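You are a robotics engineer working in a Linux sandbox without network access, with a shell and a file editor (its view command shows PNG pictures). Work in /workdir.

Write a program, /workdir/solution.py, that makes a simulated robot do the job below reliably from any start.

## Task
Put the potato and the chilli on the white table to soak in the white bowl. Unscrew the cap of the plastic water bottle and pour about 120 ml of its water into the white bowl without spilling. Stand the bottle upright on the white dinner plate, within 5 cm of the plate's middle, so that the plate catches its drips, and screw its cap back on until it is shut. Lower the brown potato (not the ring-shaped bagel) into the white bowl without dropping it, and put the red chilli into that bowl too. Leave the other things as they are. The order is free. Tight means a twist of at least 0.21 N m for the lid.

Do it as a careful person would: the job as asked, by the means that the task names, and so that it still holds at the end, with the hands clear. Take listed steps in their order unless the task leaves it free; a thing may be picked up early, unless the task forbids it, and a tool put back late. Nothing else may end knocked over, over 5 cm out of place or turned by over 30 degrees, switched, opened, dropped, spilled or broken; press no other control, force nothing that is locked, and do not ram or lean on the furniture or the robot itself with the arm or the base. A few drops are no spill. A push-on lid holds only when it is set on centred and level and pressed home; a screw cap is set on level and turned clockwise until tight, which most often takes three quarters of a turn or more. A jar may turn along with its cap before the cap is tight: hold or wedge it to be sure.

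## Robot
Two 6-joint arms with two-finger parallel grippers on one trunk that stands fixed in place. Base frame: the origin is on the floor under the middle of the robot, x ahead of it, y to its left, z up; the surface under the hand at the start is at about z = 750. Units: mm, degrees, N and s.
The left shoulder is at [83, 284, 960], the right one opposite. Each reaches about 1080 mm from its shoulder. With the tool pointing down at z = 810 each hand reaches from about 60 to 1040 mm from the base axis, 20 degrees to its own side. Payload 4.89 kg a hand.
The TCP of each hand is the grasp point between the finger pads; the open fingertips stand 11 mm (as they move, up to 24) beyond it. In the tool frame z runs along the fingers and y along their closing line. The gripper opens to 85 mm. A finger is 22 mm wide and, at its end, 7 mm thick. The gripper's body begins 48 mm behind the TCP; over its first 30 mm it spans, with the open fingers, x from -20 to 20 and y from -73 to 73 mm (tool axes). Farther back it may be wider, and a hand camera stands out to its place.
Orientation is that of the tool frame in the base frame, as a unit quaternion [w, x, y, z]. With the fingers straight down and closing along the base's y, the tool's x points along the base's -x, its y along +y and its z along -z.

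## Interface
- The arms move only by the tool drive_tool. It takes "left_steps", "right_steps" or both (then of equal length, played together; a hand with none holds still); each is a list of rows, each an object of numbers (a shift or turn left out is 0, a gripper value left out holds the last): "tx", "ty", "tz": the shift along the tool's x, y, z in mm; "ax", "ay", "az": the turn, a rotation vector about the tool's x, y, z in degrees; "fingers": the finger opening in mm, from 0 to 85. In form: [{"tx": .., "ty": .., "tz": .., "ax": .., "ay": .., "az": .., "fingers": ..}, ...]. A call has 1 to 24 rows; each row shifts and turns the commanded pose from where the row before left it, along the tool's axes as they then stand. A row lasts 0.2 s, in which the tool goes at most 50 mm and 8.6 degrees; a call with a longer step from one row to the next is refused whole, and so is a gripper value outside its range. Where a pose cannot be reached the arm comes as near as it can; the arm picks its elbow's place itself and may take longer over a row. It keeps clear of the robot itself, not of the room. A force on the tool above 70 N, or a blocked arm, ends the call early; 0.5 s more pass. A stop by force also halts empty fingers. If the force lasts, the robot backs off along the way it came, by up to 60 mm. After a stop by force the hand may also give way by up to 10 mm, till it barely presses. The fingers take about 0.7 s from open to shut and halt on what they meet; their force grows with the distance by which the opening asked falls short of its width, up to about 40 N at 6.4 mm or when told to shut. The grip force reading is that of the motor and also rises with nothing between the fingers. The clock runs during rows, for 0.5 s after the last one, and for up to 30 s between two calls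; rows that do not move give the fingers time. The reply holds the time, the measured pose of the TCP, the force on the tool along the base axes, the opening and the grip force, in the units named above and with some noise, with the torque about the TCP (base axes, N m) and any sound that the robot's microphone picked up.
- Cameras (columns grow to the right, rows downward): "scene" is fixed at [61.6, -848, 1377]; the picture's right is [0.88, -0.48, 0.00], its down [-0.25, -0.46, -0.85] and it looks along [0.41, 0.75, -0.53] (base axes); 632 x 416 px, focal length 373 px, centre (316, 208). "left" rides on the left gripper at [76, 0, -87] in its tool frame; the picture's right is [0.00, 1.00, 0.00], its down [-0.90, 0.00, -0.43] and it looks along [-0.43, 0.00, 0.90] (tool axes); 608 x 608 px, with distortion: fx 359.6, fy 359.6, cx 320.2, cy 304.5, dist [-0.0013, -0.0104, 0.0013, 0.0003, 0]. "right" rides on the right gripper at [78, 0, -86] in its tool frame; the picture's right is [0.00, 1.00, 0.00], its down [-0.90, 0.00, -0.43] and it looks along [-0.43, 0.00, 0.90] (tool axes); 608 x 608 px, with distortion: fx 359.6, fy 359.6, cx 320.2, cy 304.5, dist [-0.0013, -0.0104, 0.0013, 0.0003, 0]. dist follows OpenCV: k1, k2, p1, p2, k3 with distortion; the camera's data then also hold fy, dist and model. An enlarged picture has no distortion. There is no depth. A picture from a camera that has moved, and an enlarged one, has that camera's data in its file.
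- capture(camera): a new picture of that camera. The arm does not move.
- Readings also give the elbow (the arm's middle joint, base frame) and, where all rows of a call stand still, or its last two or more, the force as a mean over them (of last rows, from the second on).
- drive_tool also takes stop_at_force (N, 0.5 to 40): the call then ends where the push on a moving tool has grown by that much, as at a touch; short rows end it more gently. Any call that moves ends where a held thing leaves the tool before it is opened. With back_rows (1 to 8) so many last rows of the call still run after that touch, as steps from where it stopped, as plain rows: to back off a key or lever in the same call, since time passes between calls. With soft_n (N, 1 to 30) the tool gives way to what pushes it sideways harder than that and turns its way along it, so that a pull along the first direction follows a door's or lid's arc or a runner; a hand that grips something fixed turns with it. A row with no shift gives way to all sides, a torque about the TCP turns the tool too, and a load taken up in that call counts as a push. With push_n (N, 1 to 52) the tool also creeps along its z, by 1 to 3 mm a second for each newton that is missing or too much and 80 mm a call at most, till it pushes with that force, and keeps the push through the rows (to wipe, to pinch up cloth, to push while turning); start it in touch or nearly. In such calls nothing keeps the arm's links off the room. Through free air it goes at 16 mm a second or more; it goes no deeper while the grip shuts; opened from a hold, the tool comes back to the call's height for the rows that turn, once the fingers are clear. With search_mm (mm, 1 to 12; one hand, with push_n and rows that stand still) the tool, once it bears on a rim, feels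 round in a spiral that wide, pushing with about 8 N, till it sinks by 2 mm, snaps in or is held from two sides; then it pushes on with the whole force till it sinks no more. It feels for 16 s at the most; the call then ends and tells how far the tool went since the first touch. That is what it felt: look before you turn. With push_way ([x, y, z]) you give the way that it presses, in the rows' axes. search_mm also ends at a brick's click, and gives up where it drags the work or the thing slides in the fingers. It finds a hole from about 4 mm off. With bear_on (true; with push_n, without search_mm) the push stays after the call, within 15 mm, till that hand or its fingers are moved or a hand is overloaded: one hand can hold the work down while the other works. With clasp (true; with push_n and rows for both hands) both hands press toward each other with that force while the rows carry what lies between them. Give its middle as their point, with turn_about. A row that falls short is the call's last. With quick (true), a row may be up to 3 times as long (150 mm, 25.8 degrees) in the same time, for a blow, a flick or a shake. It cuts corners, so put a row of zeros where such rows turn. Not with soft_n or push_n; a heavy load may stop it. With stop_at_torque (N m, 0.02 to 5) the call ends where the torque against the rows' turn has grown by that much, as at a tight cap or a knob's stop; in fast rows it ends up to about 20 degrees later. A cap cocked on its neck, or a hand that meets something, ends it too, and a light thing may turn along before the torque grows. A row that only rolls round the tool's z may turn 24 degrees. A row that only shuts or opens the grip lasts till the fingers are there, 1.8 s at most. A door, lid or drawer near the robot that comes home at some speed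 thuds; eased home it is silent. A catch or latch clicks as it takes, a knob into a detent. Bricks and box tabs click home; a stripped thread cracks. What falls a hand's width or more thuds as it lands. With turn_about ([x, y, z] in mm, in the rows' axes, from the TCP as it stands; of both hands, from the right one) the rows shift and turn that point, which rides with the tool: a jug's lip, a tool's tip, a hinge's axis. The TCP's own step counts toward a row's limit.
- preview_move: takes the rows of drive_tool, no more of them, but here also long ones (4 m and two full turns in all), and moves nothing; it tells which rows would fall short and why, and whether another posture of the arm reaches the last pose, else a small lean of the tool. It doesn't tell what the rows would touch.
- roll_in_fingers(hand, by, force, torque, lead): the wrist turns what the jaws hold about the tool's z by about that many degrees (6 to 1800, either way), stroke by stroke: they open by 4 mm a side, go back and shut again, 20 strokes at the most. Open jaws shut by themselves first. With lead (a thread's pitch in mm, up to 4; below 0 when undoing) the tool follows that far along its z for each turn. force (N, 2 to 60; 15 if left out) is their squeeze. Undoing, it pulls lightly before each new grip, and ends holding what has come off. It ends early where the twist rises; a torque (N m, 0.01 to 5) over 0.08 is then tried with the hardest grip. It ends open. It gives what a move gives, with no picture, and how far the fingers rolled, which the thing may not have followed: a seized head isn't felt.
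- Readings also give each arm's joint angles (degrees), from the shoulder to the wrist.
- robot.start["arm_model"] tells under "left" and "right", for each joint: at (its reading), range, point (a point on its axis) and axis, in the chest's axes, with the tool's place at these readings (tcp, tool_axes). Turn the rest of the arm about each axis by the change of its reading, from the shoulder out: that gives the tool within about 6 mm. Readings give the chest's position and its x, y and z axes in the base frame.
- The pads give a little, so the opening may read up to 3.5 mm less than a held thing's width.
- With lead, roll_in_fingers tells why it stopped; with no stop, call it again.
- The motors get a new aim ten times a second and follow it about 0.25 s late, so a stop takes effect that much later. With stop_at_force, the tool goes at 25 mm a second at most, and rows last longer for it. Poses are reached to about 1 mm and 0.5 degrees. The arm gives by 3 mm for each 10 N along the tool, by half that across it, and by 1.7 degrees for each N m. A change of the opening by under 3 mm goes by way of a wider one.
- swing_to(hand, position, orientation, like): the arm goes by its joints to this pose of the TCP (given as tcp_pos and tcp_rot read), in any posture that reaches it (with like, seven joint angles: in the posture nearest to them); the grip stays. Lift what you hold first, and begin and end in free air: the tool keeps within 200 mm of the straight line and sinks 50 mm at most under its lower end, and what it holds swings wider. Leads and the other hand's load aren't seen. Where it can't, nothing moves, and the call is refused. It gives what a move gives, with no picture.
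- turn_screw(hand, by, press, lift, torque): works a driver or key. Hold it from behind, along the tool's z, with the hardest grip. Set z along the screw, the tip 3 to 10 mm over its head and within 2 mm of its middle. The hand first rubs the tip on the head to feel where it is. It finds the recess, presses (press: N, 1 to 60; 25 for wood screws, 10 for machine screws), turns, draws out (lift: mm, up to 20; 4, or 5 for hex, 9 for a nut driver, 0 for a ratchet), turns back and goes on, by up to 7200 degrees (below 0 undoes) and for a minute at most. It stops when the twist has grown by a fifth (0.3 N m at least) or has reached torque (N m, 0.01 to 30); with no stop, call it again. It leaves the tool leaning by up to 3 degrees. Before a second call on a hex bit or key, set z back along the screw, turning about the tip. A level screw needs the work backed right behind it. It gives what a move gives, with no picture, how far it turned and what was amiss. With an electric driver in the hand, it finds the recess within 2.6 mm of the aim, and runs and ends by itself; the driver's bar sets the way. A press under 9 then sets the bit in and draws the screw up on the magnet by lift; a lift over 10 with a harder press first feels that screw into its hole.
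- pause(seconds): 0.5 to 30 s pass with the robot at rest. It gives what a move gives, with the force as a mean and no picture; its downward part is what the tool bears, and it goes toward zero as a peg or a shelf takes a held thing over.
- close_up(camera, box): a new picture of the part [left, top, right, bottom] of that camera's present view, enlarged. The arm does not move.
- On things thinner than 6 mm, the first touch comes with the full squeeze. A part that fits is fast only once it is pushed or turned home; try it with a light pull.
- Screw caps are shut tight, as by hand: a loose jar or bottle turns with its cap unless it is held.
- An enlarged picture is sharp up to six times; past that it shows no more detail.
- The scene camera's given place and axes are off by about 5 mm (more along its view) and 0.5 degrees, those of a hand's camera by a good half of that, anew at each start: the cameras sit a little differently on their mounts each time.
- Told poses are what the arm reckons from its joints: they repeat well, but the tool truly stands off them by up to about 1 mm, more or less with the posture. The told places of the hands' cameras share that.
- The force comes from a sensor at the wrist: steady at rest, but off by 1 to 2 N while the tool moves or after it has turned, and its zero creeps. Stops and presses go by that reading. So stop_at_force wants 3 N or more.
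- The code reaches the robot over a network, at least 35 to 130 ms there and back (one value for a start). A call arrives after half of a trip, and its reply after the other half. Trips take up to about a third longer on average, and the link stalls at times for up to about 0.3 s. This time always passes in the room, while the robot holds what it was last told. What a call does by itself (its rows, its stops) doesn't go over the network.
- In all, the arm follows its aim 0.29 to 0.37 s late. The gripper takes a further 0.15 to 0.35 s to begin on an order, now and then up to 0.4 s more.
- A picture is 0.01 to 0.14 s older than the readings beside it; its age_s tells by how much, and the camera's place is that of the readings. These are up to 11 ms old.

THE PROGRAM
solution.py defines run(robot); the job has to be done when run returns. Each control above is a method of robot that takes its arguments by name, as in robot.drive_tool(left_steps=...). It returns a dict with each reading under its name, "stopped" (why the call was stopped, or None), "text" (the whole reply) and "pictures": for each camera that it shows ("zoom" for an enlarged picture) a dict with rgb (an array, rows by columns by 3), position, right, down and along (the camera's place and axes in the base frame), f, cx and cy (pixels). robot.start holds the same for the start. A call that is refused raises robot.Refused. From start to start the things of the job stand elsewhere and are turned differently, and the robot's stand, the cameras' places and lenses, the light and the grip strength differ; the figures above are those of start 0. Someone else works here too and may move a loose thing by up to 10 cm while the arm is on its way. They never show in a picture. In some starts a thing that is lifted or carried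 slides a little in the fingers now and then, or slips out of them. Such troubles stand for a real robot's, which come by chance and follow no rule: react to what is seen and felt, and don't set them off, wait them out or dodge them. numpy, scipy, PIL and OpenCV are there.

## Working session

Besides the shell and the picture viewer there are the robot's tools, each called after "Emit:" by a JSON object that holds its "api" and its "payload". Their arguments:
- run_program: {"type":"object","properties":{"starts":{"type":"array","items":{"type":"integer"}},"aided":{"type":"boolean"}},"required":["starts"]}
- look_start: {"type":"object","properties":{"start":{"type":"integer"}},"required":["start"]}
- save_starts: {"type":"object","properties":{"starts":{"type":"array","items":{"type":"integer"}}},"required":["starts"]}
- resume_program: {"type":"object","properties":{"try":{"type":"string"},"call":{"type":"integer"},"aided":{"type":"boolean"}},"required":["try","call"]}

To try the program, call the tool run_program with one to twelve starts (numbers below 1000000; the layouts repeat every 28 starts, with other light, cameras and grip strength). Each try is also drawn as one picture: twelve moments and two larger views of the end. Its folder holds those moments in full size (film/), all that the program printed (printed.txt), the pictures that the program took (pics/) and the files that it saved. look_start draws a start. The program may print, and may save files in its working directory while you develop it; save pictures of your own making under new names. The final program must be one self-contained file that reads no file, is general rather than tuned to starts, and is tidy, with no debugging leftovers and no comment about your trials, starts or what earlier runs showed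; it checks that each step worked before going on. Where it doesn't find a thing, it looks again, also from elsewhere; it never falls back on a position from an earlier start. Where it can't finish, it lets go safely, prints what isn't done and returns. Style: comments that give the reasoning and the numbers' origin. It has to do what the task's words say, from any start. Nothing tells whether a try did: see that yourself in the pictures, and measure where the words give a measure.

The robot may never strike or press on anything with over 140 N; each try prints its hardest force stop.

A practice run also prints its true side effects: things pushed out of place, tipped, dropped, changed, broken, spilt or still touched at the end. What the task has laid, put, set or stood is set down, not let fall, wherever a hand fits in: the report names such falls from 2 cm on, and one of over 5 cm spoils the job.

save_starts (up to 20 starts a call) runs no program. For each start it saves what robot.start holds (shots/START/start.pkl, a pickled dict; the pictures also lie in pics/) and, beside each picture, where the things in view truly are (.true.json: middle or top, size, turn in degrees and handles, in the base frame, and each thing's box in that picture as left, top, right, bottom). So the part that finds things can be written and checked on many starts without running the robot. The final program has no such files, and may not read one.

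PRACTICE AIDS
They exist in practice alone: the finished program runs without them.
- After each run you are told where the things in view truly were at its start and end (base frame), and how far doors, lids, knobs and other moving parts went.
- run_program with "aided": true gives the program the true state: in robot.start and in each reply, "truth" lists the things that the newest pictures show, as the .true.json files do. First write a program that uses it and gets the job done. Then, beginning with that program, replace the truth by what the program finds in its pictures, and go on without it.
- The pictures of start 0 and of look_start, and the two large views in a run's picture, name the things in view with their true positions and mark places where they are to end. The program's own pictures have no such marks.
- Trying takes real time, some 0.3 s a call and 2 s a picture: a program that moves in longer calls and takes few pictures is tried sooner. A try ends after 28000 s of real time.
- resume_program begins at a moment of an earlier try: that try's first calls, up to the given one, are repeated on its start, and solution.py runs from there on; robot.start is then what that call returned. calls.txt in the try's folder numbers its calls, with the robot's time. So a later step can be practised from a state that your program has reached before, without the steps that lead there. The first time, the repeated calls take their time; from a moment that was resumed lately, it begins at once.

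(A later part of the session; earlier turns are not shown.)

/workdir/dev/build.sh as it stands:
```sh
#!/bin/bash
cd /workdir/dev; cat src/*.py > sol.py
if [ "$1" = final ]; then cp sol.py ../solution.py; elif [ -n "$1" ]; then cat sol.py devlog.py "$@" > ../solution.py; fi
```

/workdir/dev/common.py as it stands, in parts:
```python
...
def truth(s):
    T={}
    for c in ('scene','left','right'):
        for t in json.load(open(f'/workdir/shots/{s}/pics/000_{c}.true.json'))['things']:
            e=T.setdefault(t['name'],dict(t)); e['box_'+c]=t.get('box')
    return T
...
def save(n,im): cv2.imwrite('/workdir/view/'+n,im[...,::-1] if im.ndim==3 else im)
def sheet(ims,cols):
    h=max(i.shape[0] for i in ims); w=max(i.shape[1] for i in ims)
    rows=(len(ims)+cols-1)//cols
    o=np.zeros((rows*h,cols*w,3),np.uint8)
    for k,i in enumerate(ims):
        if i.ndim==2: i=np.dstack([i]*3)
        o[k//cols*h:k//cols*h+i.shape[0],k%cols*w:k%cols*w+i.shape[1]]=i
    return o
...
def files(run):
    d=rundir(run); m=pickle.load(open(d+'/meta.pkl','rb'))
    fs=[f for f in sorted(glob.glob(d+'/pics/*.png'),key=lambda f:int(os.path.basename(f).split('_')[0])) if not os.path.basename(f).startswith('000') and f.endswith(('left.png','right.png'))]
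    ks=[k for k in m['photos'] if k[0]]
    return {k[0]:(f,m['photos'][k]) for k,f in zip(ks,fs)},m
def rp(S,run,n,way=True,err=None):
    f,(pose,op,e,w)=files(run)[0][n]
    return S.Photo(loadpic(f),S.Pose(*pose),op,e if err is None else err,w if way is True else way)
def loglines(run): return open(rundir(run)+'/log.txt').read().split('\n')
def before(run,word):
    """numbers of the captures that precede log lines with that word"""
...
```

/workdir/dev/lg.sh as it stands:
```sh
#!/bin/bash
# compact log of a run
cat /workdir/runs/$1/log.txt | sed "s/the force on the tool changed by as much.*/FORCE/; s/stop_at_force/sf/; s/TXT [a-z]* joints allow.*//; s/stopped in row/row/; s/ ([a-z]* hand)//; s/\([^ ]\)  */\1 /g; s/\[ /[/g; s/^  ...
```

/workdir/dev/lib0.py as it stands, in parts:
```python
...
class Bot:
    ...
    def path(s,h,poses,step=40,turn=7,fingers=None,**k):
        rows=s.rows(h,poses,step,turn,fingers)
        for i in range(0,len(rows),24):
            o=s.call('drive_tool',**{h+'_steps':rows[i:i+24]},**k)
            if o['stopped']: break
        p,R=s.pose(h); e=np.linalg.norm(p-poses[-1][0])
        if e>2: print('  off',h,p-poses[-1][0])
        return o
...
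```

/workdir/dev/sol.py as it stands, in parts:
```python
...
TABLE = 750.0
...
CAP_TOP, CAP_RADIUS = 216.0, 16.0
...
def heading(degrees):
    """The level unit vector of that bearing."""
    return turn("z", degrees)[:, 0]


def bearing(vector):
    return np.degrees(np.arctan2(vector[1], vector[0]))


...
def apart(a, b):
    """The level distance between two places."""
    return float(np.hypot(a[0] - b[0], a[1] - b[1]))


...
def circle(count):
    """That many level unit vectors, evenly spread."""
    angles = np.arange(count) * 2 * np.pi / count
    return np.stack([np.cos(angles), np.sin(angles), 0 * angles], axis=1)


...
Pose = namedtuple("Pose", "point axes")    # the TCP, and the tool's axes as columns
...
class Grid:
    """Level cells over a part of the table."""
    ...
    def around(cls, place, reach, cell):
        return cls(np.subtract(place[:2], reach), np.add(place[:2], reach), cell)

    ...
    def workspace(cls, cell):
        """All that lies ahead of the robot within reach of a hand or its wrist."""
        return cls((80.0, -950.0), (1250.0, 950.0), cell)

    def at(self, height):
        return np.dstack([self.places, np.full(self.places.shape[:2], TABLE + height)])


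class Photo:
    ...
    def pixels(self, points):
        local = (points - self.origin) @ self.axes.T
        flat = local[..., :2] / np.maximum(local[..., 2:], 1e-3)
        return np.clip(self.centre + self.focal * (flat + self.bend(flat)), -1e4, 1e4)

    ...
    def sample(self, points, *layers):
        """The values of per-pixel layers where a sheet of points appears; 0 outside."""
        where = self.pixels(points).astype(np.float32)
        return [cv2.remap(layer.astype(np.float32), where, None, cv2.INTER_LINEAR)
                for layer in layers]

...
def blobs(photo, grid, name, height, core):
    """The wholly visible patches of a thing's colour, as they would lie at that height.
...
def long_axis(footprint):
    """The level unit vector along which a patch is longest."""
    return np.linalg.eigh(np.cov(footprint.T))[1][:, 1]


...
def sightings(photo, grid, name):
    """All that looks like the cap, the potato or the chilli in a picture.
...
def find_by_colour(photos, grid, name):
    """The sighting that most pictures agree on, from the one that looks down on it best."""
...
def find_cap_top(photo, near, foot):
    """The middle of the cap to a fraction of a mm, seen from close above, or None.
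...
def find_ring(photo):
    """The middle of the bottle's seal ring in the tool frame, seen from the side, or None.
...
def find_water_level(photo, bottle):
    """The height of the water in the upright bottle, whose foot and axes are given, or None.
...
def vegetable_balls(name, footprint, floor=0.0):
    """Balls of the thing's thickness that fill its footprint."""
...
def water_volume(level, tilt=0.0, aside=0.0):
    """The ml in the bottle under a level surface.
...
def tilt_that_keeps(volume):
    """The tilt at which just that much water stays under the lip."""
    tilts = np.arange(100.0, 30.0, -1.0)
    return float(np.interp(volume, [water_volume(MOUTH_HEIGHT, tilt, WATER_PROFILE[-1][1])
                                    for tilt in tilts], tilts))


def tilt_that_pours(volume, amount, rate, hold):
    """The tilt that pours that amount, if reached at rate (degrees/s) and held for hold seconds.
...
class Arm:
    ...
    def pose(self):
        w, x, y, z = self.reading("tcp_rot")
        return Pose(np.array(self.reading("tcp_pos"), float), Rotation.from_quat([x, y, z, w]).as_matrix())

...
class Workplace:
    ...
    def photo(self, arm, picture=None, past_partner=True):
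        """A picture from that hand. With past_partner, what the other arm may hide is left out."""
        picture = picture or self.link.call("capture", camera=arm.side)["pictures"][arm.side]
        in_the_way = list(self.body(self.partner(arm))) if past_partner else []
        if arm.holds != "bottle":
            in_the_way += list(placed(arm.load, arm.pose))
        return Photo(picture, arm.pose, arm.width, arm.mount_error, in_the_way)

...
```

View /workdir/view/s.png

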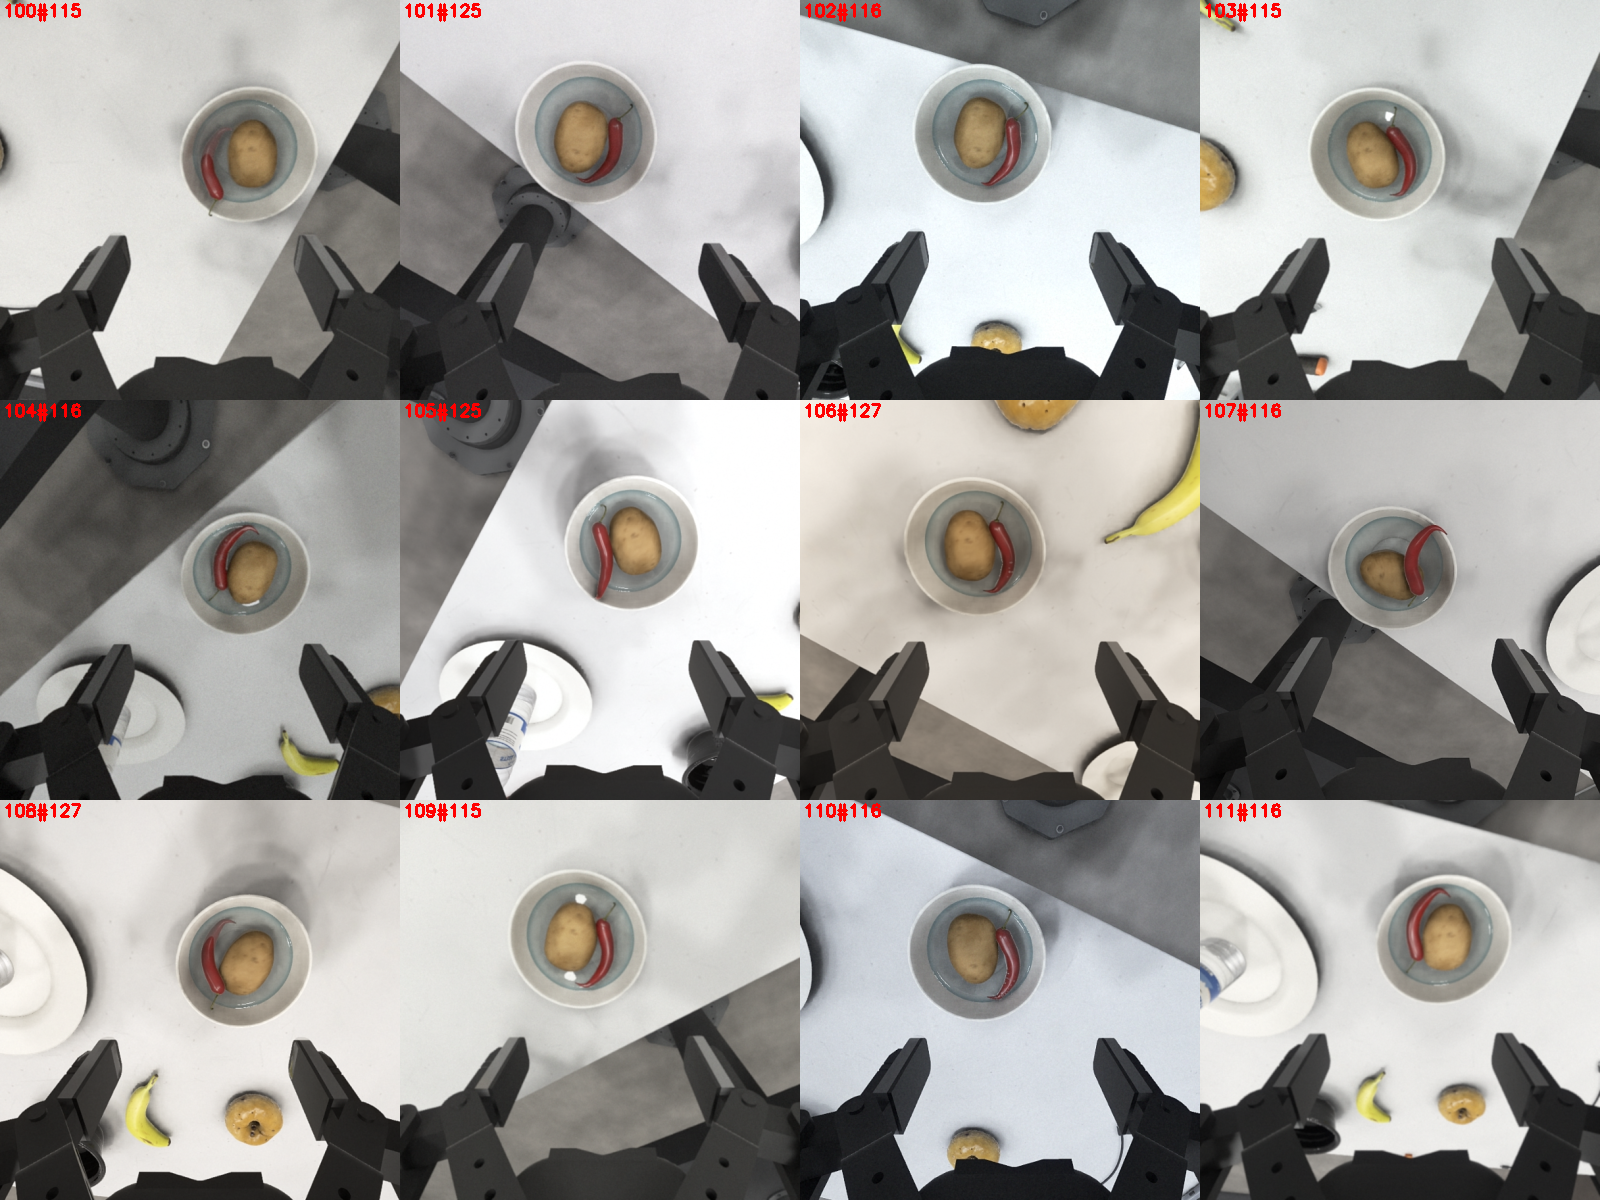

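```bash
cd /workdir/dev && ./build.sh && cat > e5.py <<'E'
from common import *
import sol as S
ims=[]
for r in range(100,112):
    run=f'009_start{r}'
    ns=before(run,'locate chilli'); n=ns[-2]
    p=rp(S,run,n)
    L=[l for l in loglines(run) if 'locate chilli' in l][-2]
    c=np.array(L[L.index('[')+1:L.index(']')].split(),float)
    f=S.find_by_colour([p],S.Grid.around(c,190,1.0),'chilli')
    g=S.Grid.around(c,80,0.4)
    im=np.dstack(p.sample(g.at(9),*cv2.split(p.rgb))).astype(np.uint8).copy()
    for b in S.vegetable_balls('chilli',f.footprint):
        q=(b[:2]-g.places[0,0])/0.4
        cv2.circle(im,(int(q[1]),int(q[0])),int(b[3]/0.4),(0,120,255),1)
    ims.append(im)
save('s.png',sheet(ims,4))
E
python e5.py
```

```text
(no output)
```

View /workdir/view/s.png

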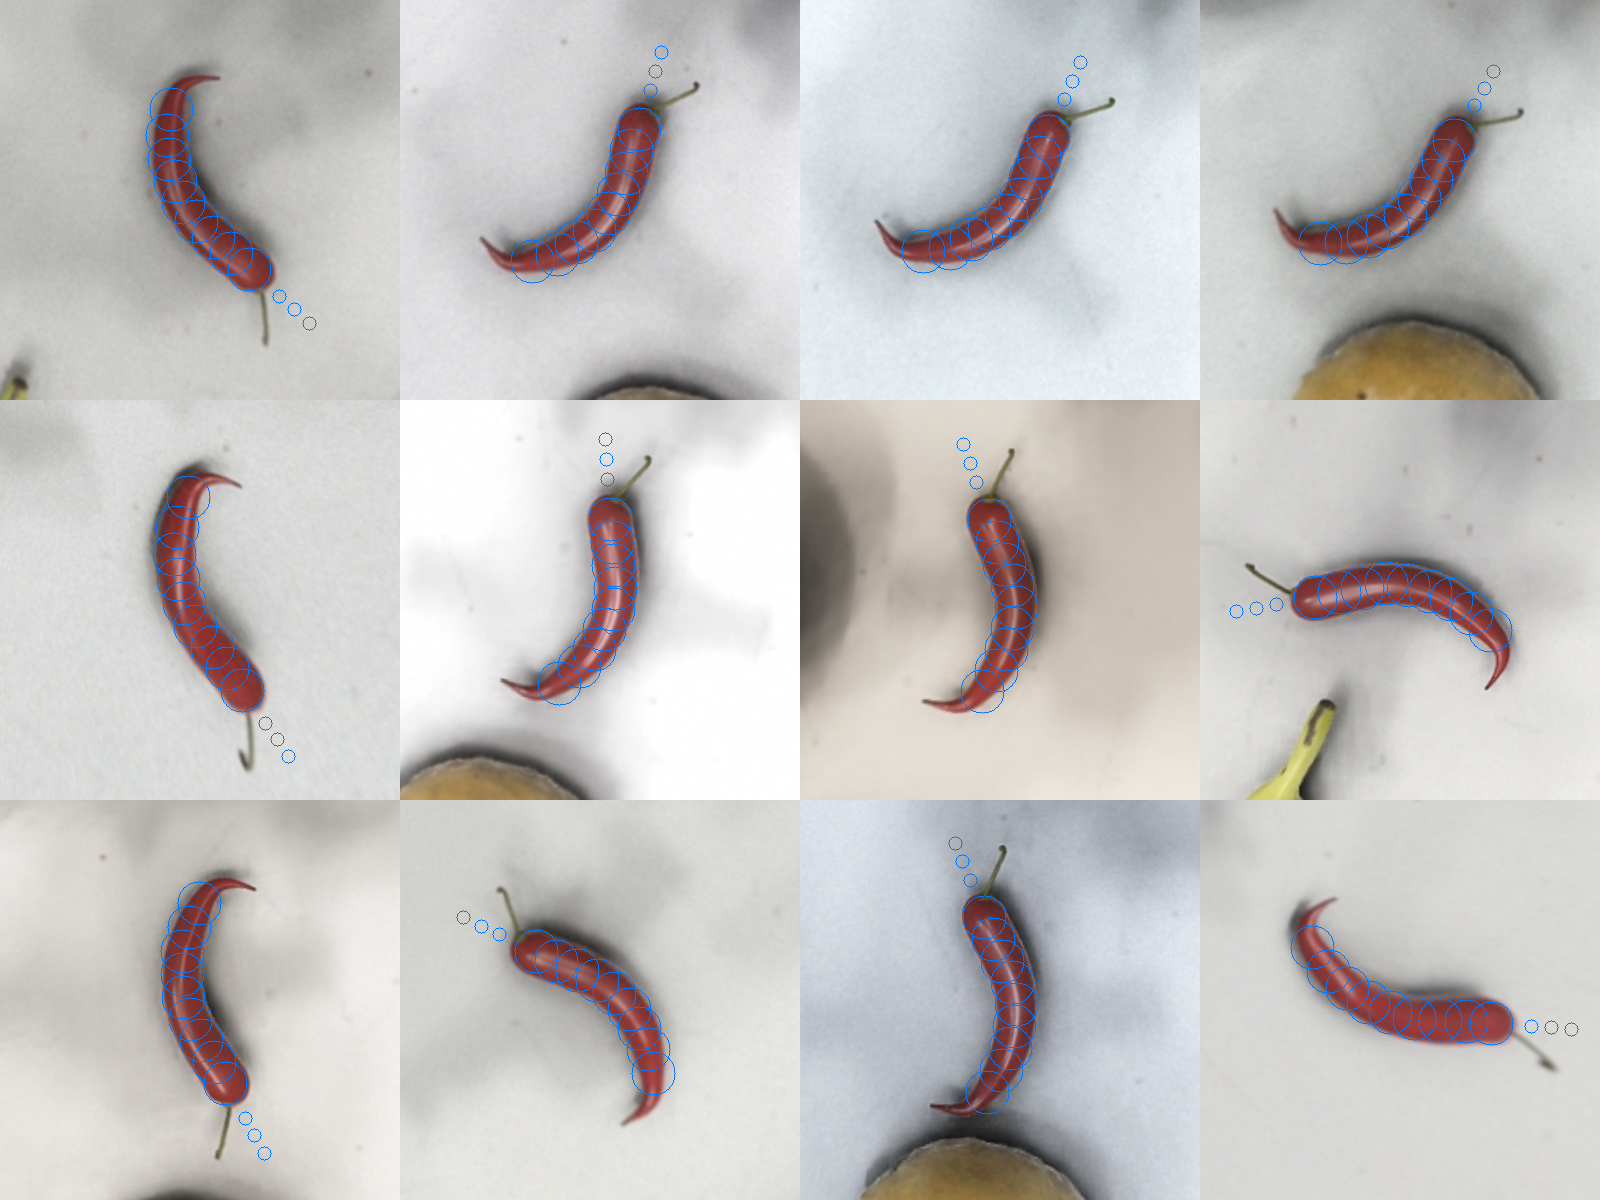

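```bash
cd /workdir/dev && cp -r src src_009 && python st.py '007*' pour && python st.py '006*' pour; python - <<'E'
import sol as S
for v in (365,300,265,255,245,235): print(v, S.tilt_that_keeps(v))
for a in (100,105,110,120,130,142): print(a, S.tilt_that_pours(365.,a,2.5,3.8))
for a in (3,5,10,15,20,25,30): print(a, S.tilt_that_pours(262.,a,2.5,3.8))
E
./lg.sh 009_start109 | sed -n '/> pour/,/> put_away/p'
```

```text
0 r (150, -1, 157.0) 75.1 85.6 [83.8 -1.9 2.3] [83.8 -1.9 0.5] [16:t92, 5:t94, 22:t99, :t103, 19:t107] r (150, -1, 127.0) 79.7 86.6 [83.9 -1.8 2.3] [84. -3. 1.1] [16:t116, 5:t118, 15:t122, :t126, 19:t130] => [96, 130]
14 l (-15, 1, 157.0) 75.3 85.7 [83.7 2.1 0.6] [83.1 0.6 1.1] [15:t105, 6:t107, 22:t112, :t116, 19:t120] l (-15, 1, 157.0) 79.9 86.7 [83.7 2.5 1. ] [82.8 0.6 0.4] [16:t128, 6:t131, 15:t134, :t138, 19:t142] => [97, 133]
3 l (-150, 1, 157.0) 75.4 85.8 [84.1 -0.1 -0.8] [83.6 -1.7 -0.8] [16:t99, 5:t101, 22:t106, :t110, 19:t114] l (-150, 1, 157.0) 80.0 86.7 [84. -0.1 -0.8] [83.3 -2.2 -0.2] [16:t123, 6:t126, 15:t129, :t133, 19:t137] => [98, 132]
9 l (0, -1, 157.0) 75.4 85.8 [84.2 -0.9 -1.2] [83.8 1. -1.4] [16:t107, 6:t109, 22:t115, :t118, 19:t123] l (0, -1, 157.0) 79.8 87.0 [84.2 -0.8 -1.5] [83.7 0.8 -1.1] [17:t136, 6:t138, 16:t142, :t146, 19:t150] => [93, 134]
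365 79.35918912469566
300 82.51606792306464
265 84.08017678066858
255 84.51904522404345
245 84.95791366741832
235 85.3950459001864
100 85.94555644430227
105 86.19751968148637
110 86.44632837827523
120 86.93890344651327
130 87.42448464972614
142 87.99931513537868
3 84.67603887640273
5 84.88192995898582
10 85.32227720741534
15 85.70916987609104
20 86.06222999377381
25 86.39635169984285
30 86.71582705321498
> pour
> water_left
#40 captu l t93 w274
= find_ring [82.8 -0.7 -0.2]
= find_water_level 123.0
= water_left 363.4
> get_ready_to_pour
#41 drive r20 t100 w299 p[300.3 -480.7 1150. ] F[0.4 -1. 0.5] g31.2/35.4 
#42 drive l18 t104 w318 p[581.4 -54.5 979. ] F[0.8 0.6 -5.4] g62.8/35.1 
> look_again right bowl
#43 drive r20 t110 w339 p[613.1 124.7 1082. ] F[-1.6 0.8 -0.4] g31.2/34.7 
#44 captu r t110 w343 [bottle 579 -54 968 0 y-23] [lid 613 121 1064 10 y-141]
= locate bowl [615.4 63.2]
= look_again 3.0
= get_ready_to_pour (-15, -1, 127.0)
> tip (-15, -1, 127.0) 75.4 87.0
#45 captu l t110 w348
= find_ring [82.9 -0.6 0.2]
#46 drive l15 t114 w361 p[584.3 -55.1 854.4] F[-0.3 -0.8 -3.7] g62.8/34.7 
#47 captu l t114 w365 [bottle 580 -64 851 70 y-18]
= find_ring [82.6 -0.5 5.4]
#48 captu r t114 w369
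= locate bowl [615.2 62.8]
#49 drive l5 t116 w399 p[581.2 -49.5 863.9] F[-0.9 -0.5 -4. ] g62.8/34.6 
#50 drive l24 t122 w529 p[581.7 -46.2 883. ] F[-1.3 -1.2 -2.7] g62.8/33.3 
#51 drive l1 t123 w560 p[581.7 -46.2 883.4] F[-0.7 -1.2 -2.9] g62.8/34.4 
#52 pause l t127 w656 p[581.8 -46.2 883.5] F[-0.7 -1.1 -2.4] g62.8/34.2 {'seconds': 3.0}
#53 drive l19 t131 w708 p[583.9 -55.1 979.4] F[1.3 0.9 -4.7] g62.8/34.3 
= tip True
> water_left
#54 captu l t131 w712 [bottle 582 -55 969 1 y-23]
= find_ring [82.9 -0.4 0.2]
= find_water_level 76.5
= water_left 221.2
> put_awayTraceback (most recent call last):
  File "/workdir/dev/st.py", line 4, in <module>
    L=[re.sub(r'\[ +','[',re.sub(' +',' ',l.strip())) for l in open(d+'/log.txt')]; o=d.split('start')[1]
                                                               ~~~~^^^^^^^^^^^^^^
FileNotFoundError: [Errno 2] No such file or directory: '/workdir/runs/006_start14/log.txt'
```

```bash
cd /workdir/dev && cat > e6.py <<'E'
from common import *
import sol as S,sys
ims=[]
for run in sorted(os.path.basename(d) for d in glob.glob('/workdir/runs/'+sys.argv[1])):
  for n in before(run,'find_water_level')[int(sys.argv[2]):]:
    p=rp(S,run,n); ring=S.find_ring(p); pose=p.pose
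    foot = pose.point + pose.axes[:, 0] * (ring[0] - S.RING_HEIGHT)
    lv=S.find_water_level(p,S.Pose(foot, pose.axes[:, [1, 2, 0]]))
    im=p.rgb.copy()
    for q in p.pixels(foot+lv*pose.axes[:,0]+31.2*S.circle(40)): cv2.circle(im,(int(round(q[0])),int(round(q[1]))),1,(255,0,0),-1)
    im=cv2.resize(im[280:520,200:440],None,fx=1.6,fy=1.6,interpolation=cv2.INTER_CUBIC)
    cv2.putText(im,f"{run[9:]} {lv} {S.water_volume(lv):.0f} r{ring[0]:.1f} {ring[2]:.1f}",(3,16),0,0.55,(255,0,0),2); ims.append(im)
save('s.png',sheet(ims,4))
E
python e6.py '009*' 1
```

```text
(no output)
```

View /workdir/view/s.png

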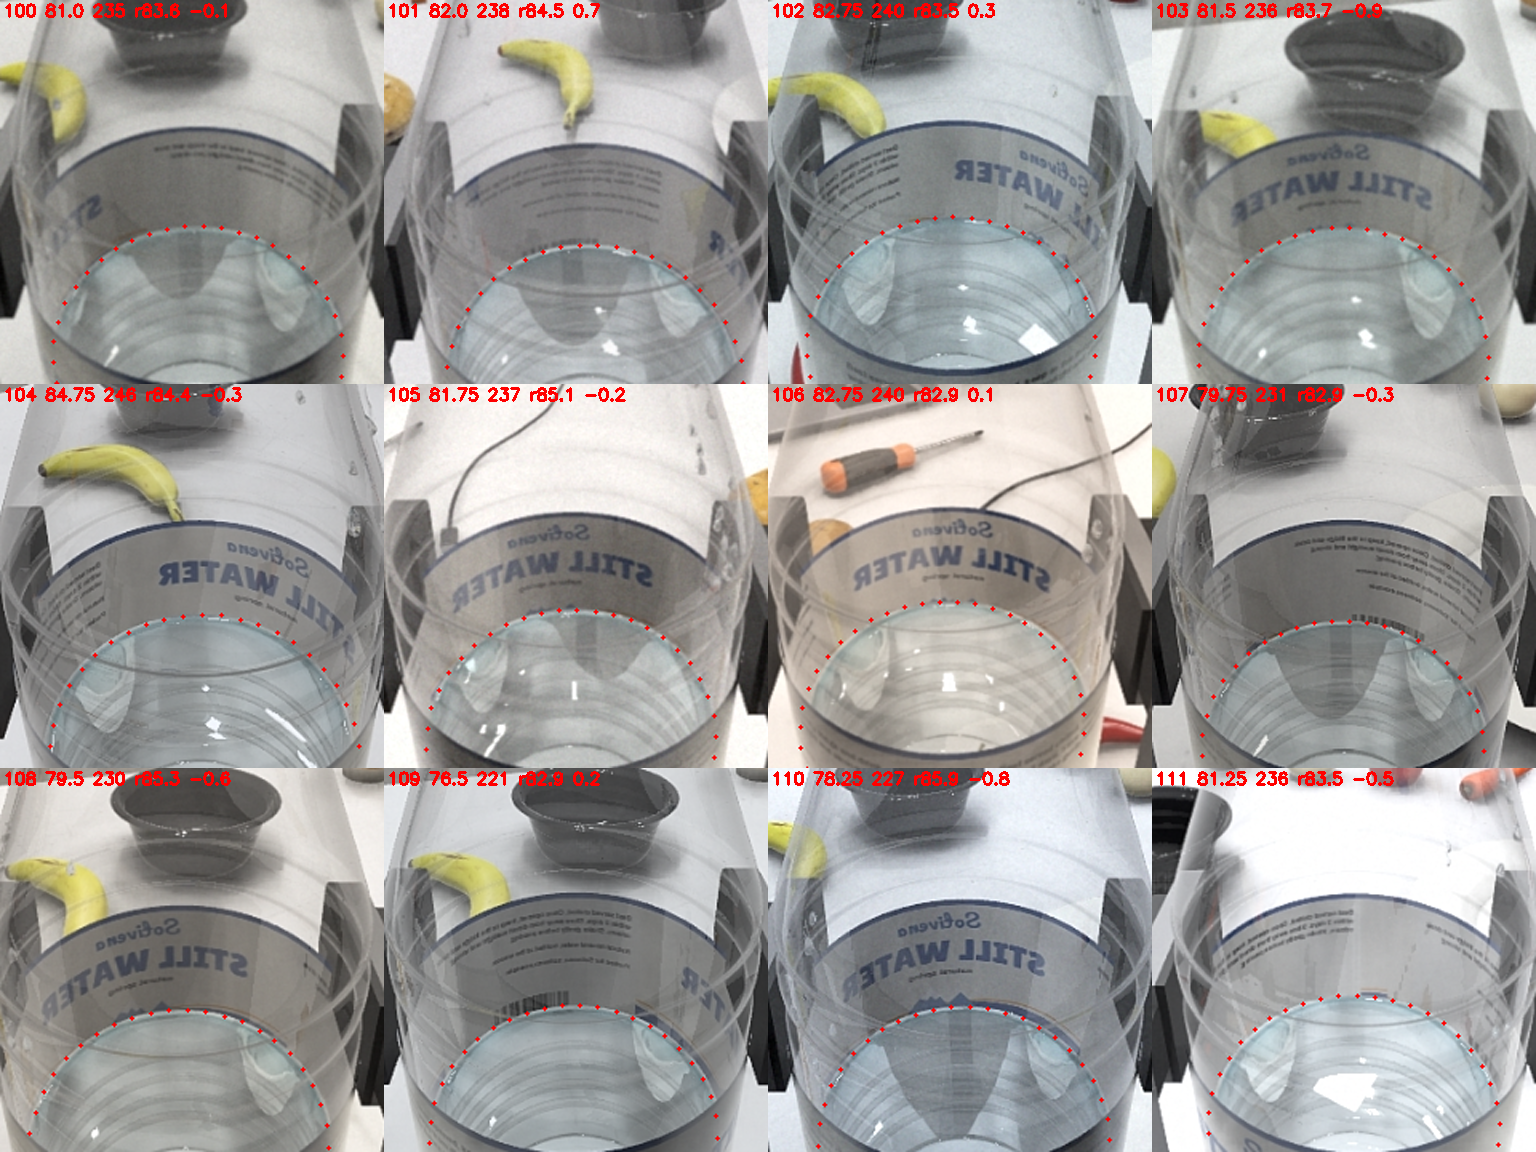

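```bash
cd /workdir/dev && cat > e7.py <<'E'
from common import *
import sol as S,sys,re
for run in sorted(os.path.basename(d) for d in glob.glob('/workdir/runs/'+sys.argv[1])):
    L=[l.strip() for l in loglines(run)]; F=files(run)[0]
    w=[float(l.split()[-1]) for l in L if l.startswith('= water_left')]
    k=0
    for i,l in enumerate(L):
        if l.startswith('> tip'):
            ns=[int(x.split()[0][1:]) for x in L[i:i+8] if ' captu ' in x]
            dry,t=map(float,l.split()[-2:]); way=int(l.split(',')[1])
            p=rp(S,run,ns[1]); p0=rp(S,run,ns[0])
            tilt=np.degrees(np.arccos(p.pose.axes[2,0]))
            r0=S.find_ring(p0); r=S.find_ring(p)
            print(run[9:],way,f'tilt err {tilt-(dry-6):.2f} ring y*way {r0[1]*way:.1f} {r[1]*way:.1f} poured {w[k]-w[k+1]:.0f} need {S.tilt_that_pours(w[k],w[k]-w[k+1],2.5,3.8)-t:.2f}'); k+=1
E
python e7.py '009*'; python e7.py '007_start[013]*'
```

```text
100 -1 tilt err -0.54 ring y*way 0.9 0.8 poured 128 need 0.42
101 -1 tilt err -0.11 ring y*way 1.8 1.2 poured 128 need 0.38
102 1 tilt err -0.49 ring y*way 2.0 1.6 poured 124 need 0.17
103 -1 tilt err -0.37 ring y*way 0.2 0.2 poured 126 need 0.34
104 1 tilt err 0.20 ring y*way -2.1 -2.6 poured 118 need -0.03
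105 1 tilt err 0.45 ring y*way 0.0 -0.1 poured 126 need 0.31
106 1 tilt err -0.30 ring y*way 1.3 1.8 poured 125 need 0.27
107 -1 tilt err -0.02 ring y*way -1.4 -1.8 poured 132 need 0.61
108 -1 tilt err -0.04 ring y*way -0.2 -0.3 poured 132 need 0.64
109 -1 tilt err -0.03 ring y*way 0.6 0.5 poured 142 need 1.08
110 -1 tilt err -0.26 ring y*way 0.3 0.4 poured 135 need 0.72
111 1 tilt err -0.07 ring y*way 0.2 -0.6 poured 129 need 0.49
0 -1 tilt err -0.23 ring y*way 1.9 1.9 poured 96 need -0.09
0 -1 tilt err -0.29 ring y*way 1.8 3.0 poured 34 need -0.14
14 1 tilt err -0.54 ring y*way 2.1 0.6 poured 97 need 0.07
14 1 tilt err -0.41 ring y*way 2.5 0.6 poured 36 need 0.09
3 1 tilt err -0.29 ring y*way -0.1 -1.7 poured 98 need 0.04
3 1 tilt err 0.18 ring y*way -0.1 -2.2 poured 34 need 0.06
```

```bash
cd /workdir/dev && cat > ed.py <<'E'
def sub(f,a,b):
    import glob
    f=glob.glob(f'/workdir/dev/src/{f}_*.py')[0]; s=open(f).read()
    assert s.count(a)==1,(f,s.count(a),a)
    open(f,'w').write(s.replace(a,b))
E
python - <<'E'
from ed import sub
# potato at a slant
sub(3,'''def likeness(*misfits):''','''def from_above(footprint, photo, radius):
    """A round thing's footprint without the stretch that a slanting view adds to it."""
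    middle = footprint.mean(0)
    # The slant adds this vector's square to the footprint's covariance.
    added = radius / 2 * (middle - photo.origin[:2]) / (photo.origin[2] - TABLE - radius)
    weights = np.linalg.solve(np.cov(footprint.T), added)
    shrink = 1 / (1 + np.sqrt(max(1 - added @ weights, 0)))
    return footprint - shrink * np.outer((footprint - middle) @ weights, added)


def likeness(*misfits):''')
sub(3,'''        length = np.ptp(footprint @ long_axis(footprint))
        if name == "cap":''','''        if name == "potato":
            footprint = from_above(footprint, photo, height)
        x, y = long_axis(footprint)
        length, width = np.ptp(footprint @ [[x, -y], [y, x]], axis=0)
        if name == "cap":''')
sub(3,'''likeness((thickness - 63) / 8, (length - 86) / 10, holes / 0.03)''','''likeness((width - 62) / 8, (length - 85) / 10, holes / 0.03)''')
sub(3,'''blobs(photo, grid, "cap", foot + CAP_TOP - 1, 10)''','''blobs(photo, grid, "neck", foot + CAP_TOP - 1, 10)''')
sub(4,'''    if name == "chilli":                   # the thin stalk goes on from the thick end, nearer the middle
        end, inner = balls[[-1, -3], :3] if lengthwise.max() < -lengthwise.min() else balls[[0, 2], :3]
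        way = heading(bearing(end - inner))
        balls = np.vstack([balls] + [(*end + out * way, 3) for out in (16, 24, 32)])
    return balls
''','''    if name == "chilli":
        # Too thin for the footprint are the tip, which curls inward, and the stalk, which bends
        # outward from the thick end. That end is the one nearer to the footprint's middle.
        tip, thick = balls[[0, -1] if lengthwise.max() < -lengthwise.min() else [-1, 0], :3]
        onward = heading(bearing(thick - tip))
        inward = heading(bearing(tip + thick - 2 * balls[4, :3]))
        balls = np.vstack([balls]
                          + [(*tip - 5 * onward + out * inward, 3) for out in (10, 19)]
                          + [(*thick + out * (onward - 0.35 * inward), 3) for out in (15, 24)])
    return balls
''')
E
./build.sh; python e5.py; cat > e8.py <<'E'
from common import *
import sol as S,sys,re
# potato sightings in all survey and close pictures
for run in sorted(os.path.basename(d) for d in glob.glob('/workdir/runs/'+sys.argv[1])):
    s=int(run.split('start')[1]); c=np.array(truth(s%28)['potato']['centre'][:2])
    F=files(run)[0]; last=before(run,'locate potato')[-2]
    o=run[9:]; wrong=[]
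    for n in F:
        if n>last: break
        p=rp(S,run,n)
        if p.axes[2,2]>-0.6: continue
        for g in S.sightings(p,S.Grid.workspace(2.0),'potato'):
            x,y=S.long_axis(g.footprint); l,w=np.ptp(g.footprint@[[x,-y],[y,x]],axis=0)
            if S.apart(g.place,c)<20: o+=f' {l:.0f}x{w:.0f}'
            else: wrong.append((n,g.place,round(g.score,2)))
    print(o,wrong or '')
E
python e8.py '009*'; cat > e9.py <<'E'
from common import *
import sol as S,sys,re
for run in sorted(os.path.basename(d) for d in glob.glob('/workdir/runs/'+sys.argv[1])):
    old=[l.split('find_cap_top')[1] for l in loglines(run) if 'find_cap_top' in l]; o=run[9:]
    for n,l in zip(before(run,'find_cap_top'),old):
        p=rp(S,run,n); foot=0 if run[9:] in('105','106') else 8
        o+=f' {l} -> {S.find_cap_top(p,p.pose.point,foot)}'
    print(o)
E
python e9.py '009*'
```

```text
100 85x59 84x59 87x60 [(4, array([1131.2, -486.6]), 0.35), (58, array([1124.9, -482.3]), 0.34)]
101 85x55 83x59 82x62 85x59 85x59 
102 85x56 83x58 87x59 86x58 87x60 
103 81x59 82x59 86x60 87x60 90x58 87x60 
104 85x61 87x61 
105 84x58 83x59 87x58 83x66 83x66 84x61 
106 87x60 85x61 90x60 87x62 [(4, array([1130.9, -539.6]), 0.28)]
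107 84x61 85x60 
108 84x59 86x61 84x60 84x61 
109 89x60 83x58 86x60 87x61 
110 88x60 88x58 86x60 87x61 
111 80x60 81x59 84x57 86x57 87x61 
100  [ 586.9 -283.3] -> [ 586.7 -283.3]  [ 586.7 -283.7] -> [ 586.7 -283.8]
101  [ 782.3 -317.6] -> [ 782.2 -317.5]  [ 781.5 -318. ] -> [ 782.  -318.1]
102  [ 637.4 -304.1] -> [ 637.5 -304.1]  [ 637.7 -303.7] -> [ 637.8 -303.7]
103  [ 558.7 -302.3] -> [ 558.3 -302.3]  [ 558.9 -302.2] -> [ 559.1 -302.3]
104  [ 496.7 -365.6] -> [ 497.1 -365.6]  [ 497.1 -365.1] -> [ 497.3 -365.1]
105  [484.4 236.4] -> [484.6 236.3]  [485.3 236.2] -> [485.2 236.2]
106  [420.3 162.9] -> [420.1 162.8]  None -> [421.1 162.6]
107  [ 693.8 -313.8] -> [ 693.5 -313.8]  [ 694.3 -313.7] -> [ 694.3 -313.6]
108  [ 689.3 -276.1] -> [ 689.8 -276.2]  [ 689.6 -275.8] -> [ 689.4 -275.8]
109  [ 576.3 -444.1] -> [ 576.7 -444.2]  [ 576.9 -444.2] -> [ 577.  -444.1]
110  [ 644.7 -309.6] -> [ 645.2 -309.6]  [ 644.9 -309.8] -> [ 645.  -309.7]
111  [ 441.  -297.2] -> [ 441.3 -297.2]  [ 441.3 -296.9] -> [ 441.4 -296.9]
```

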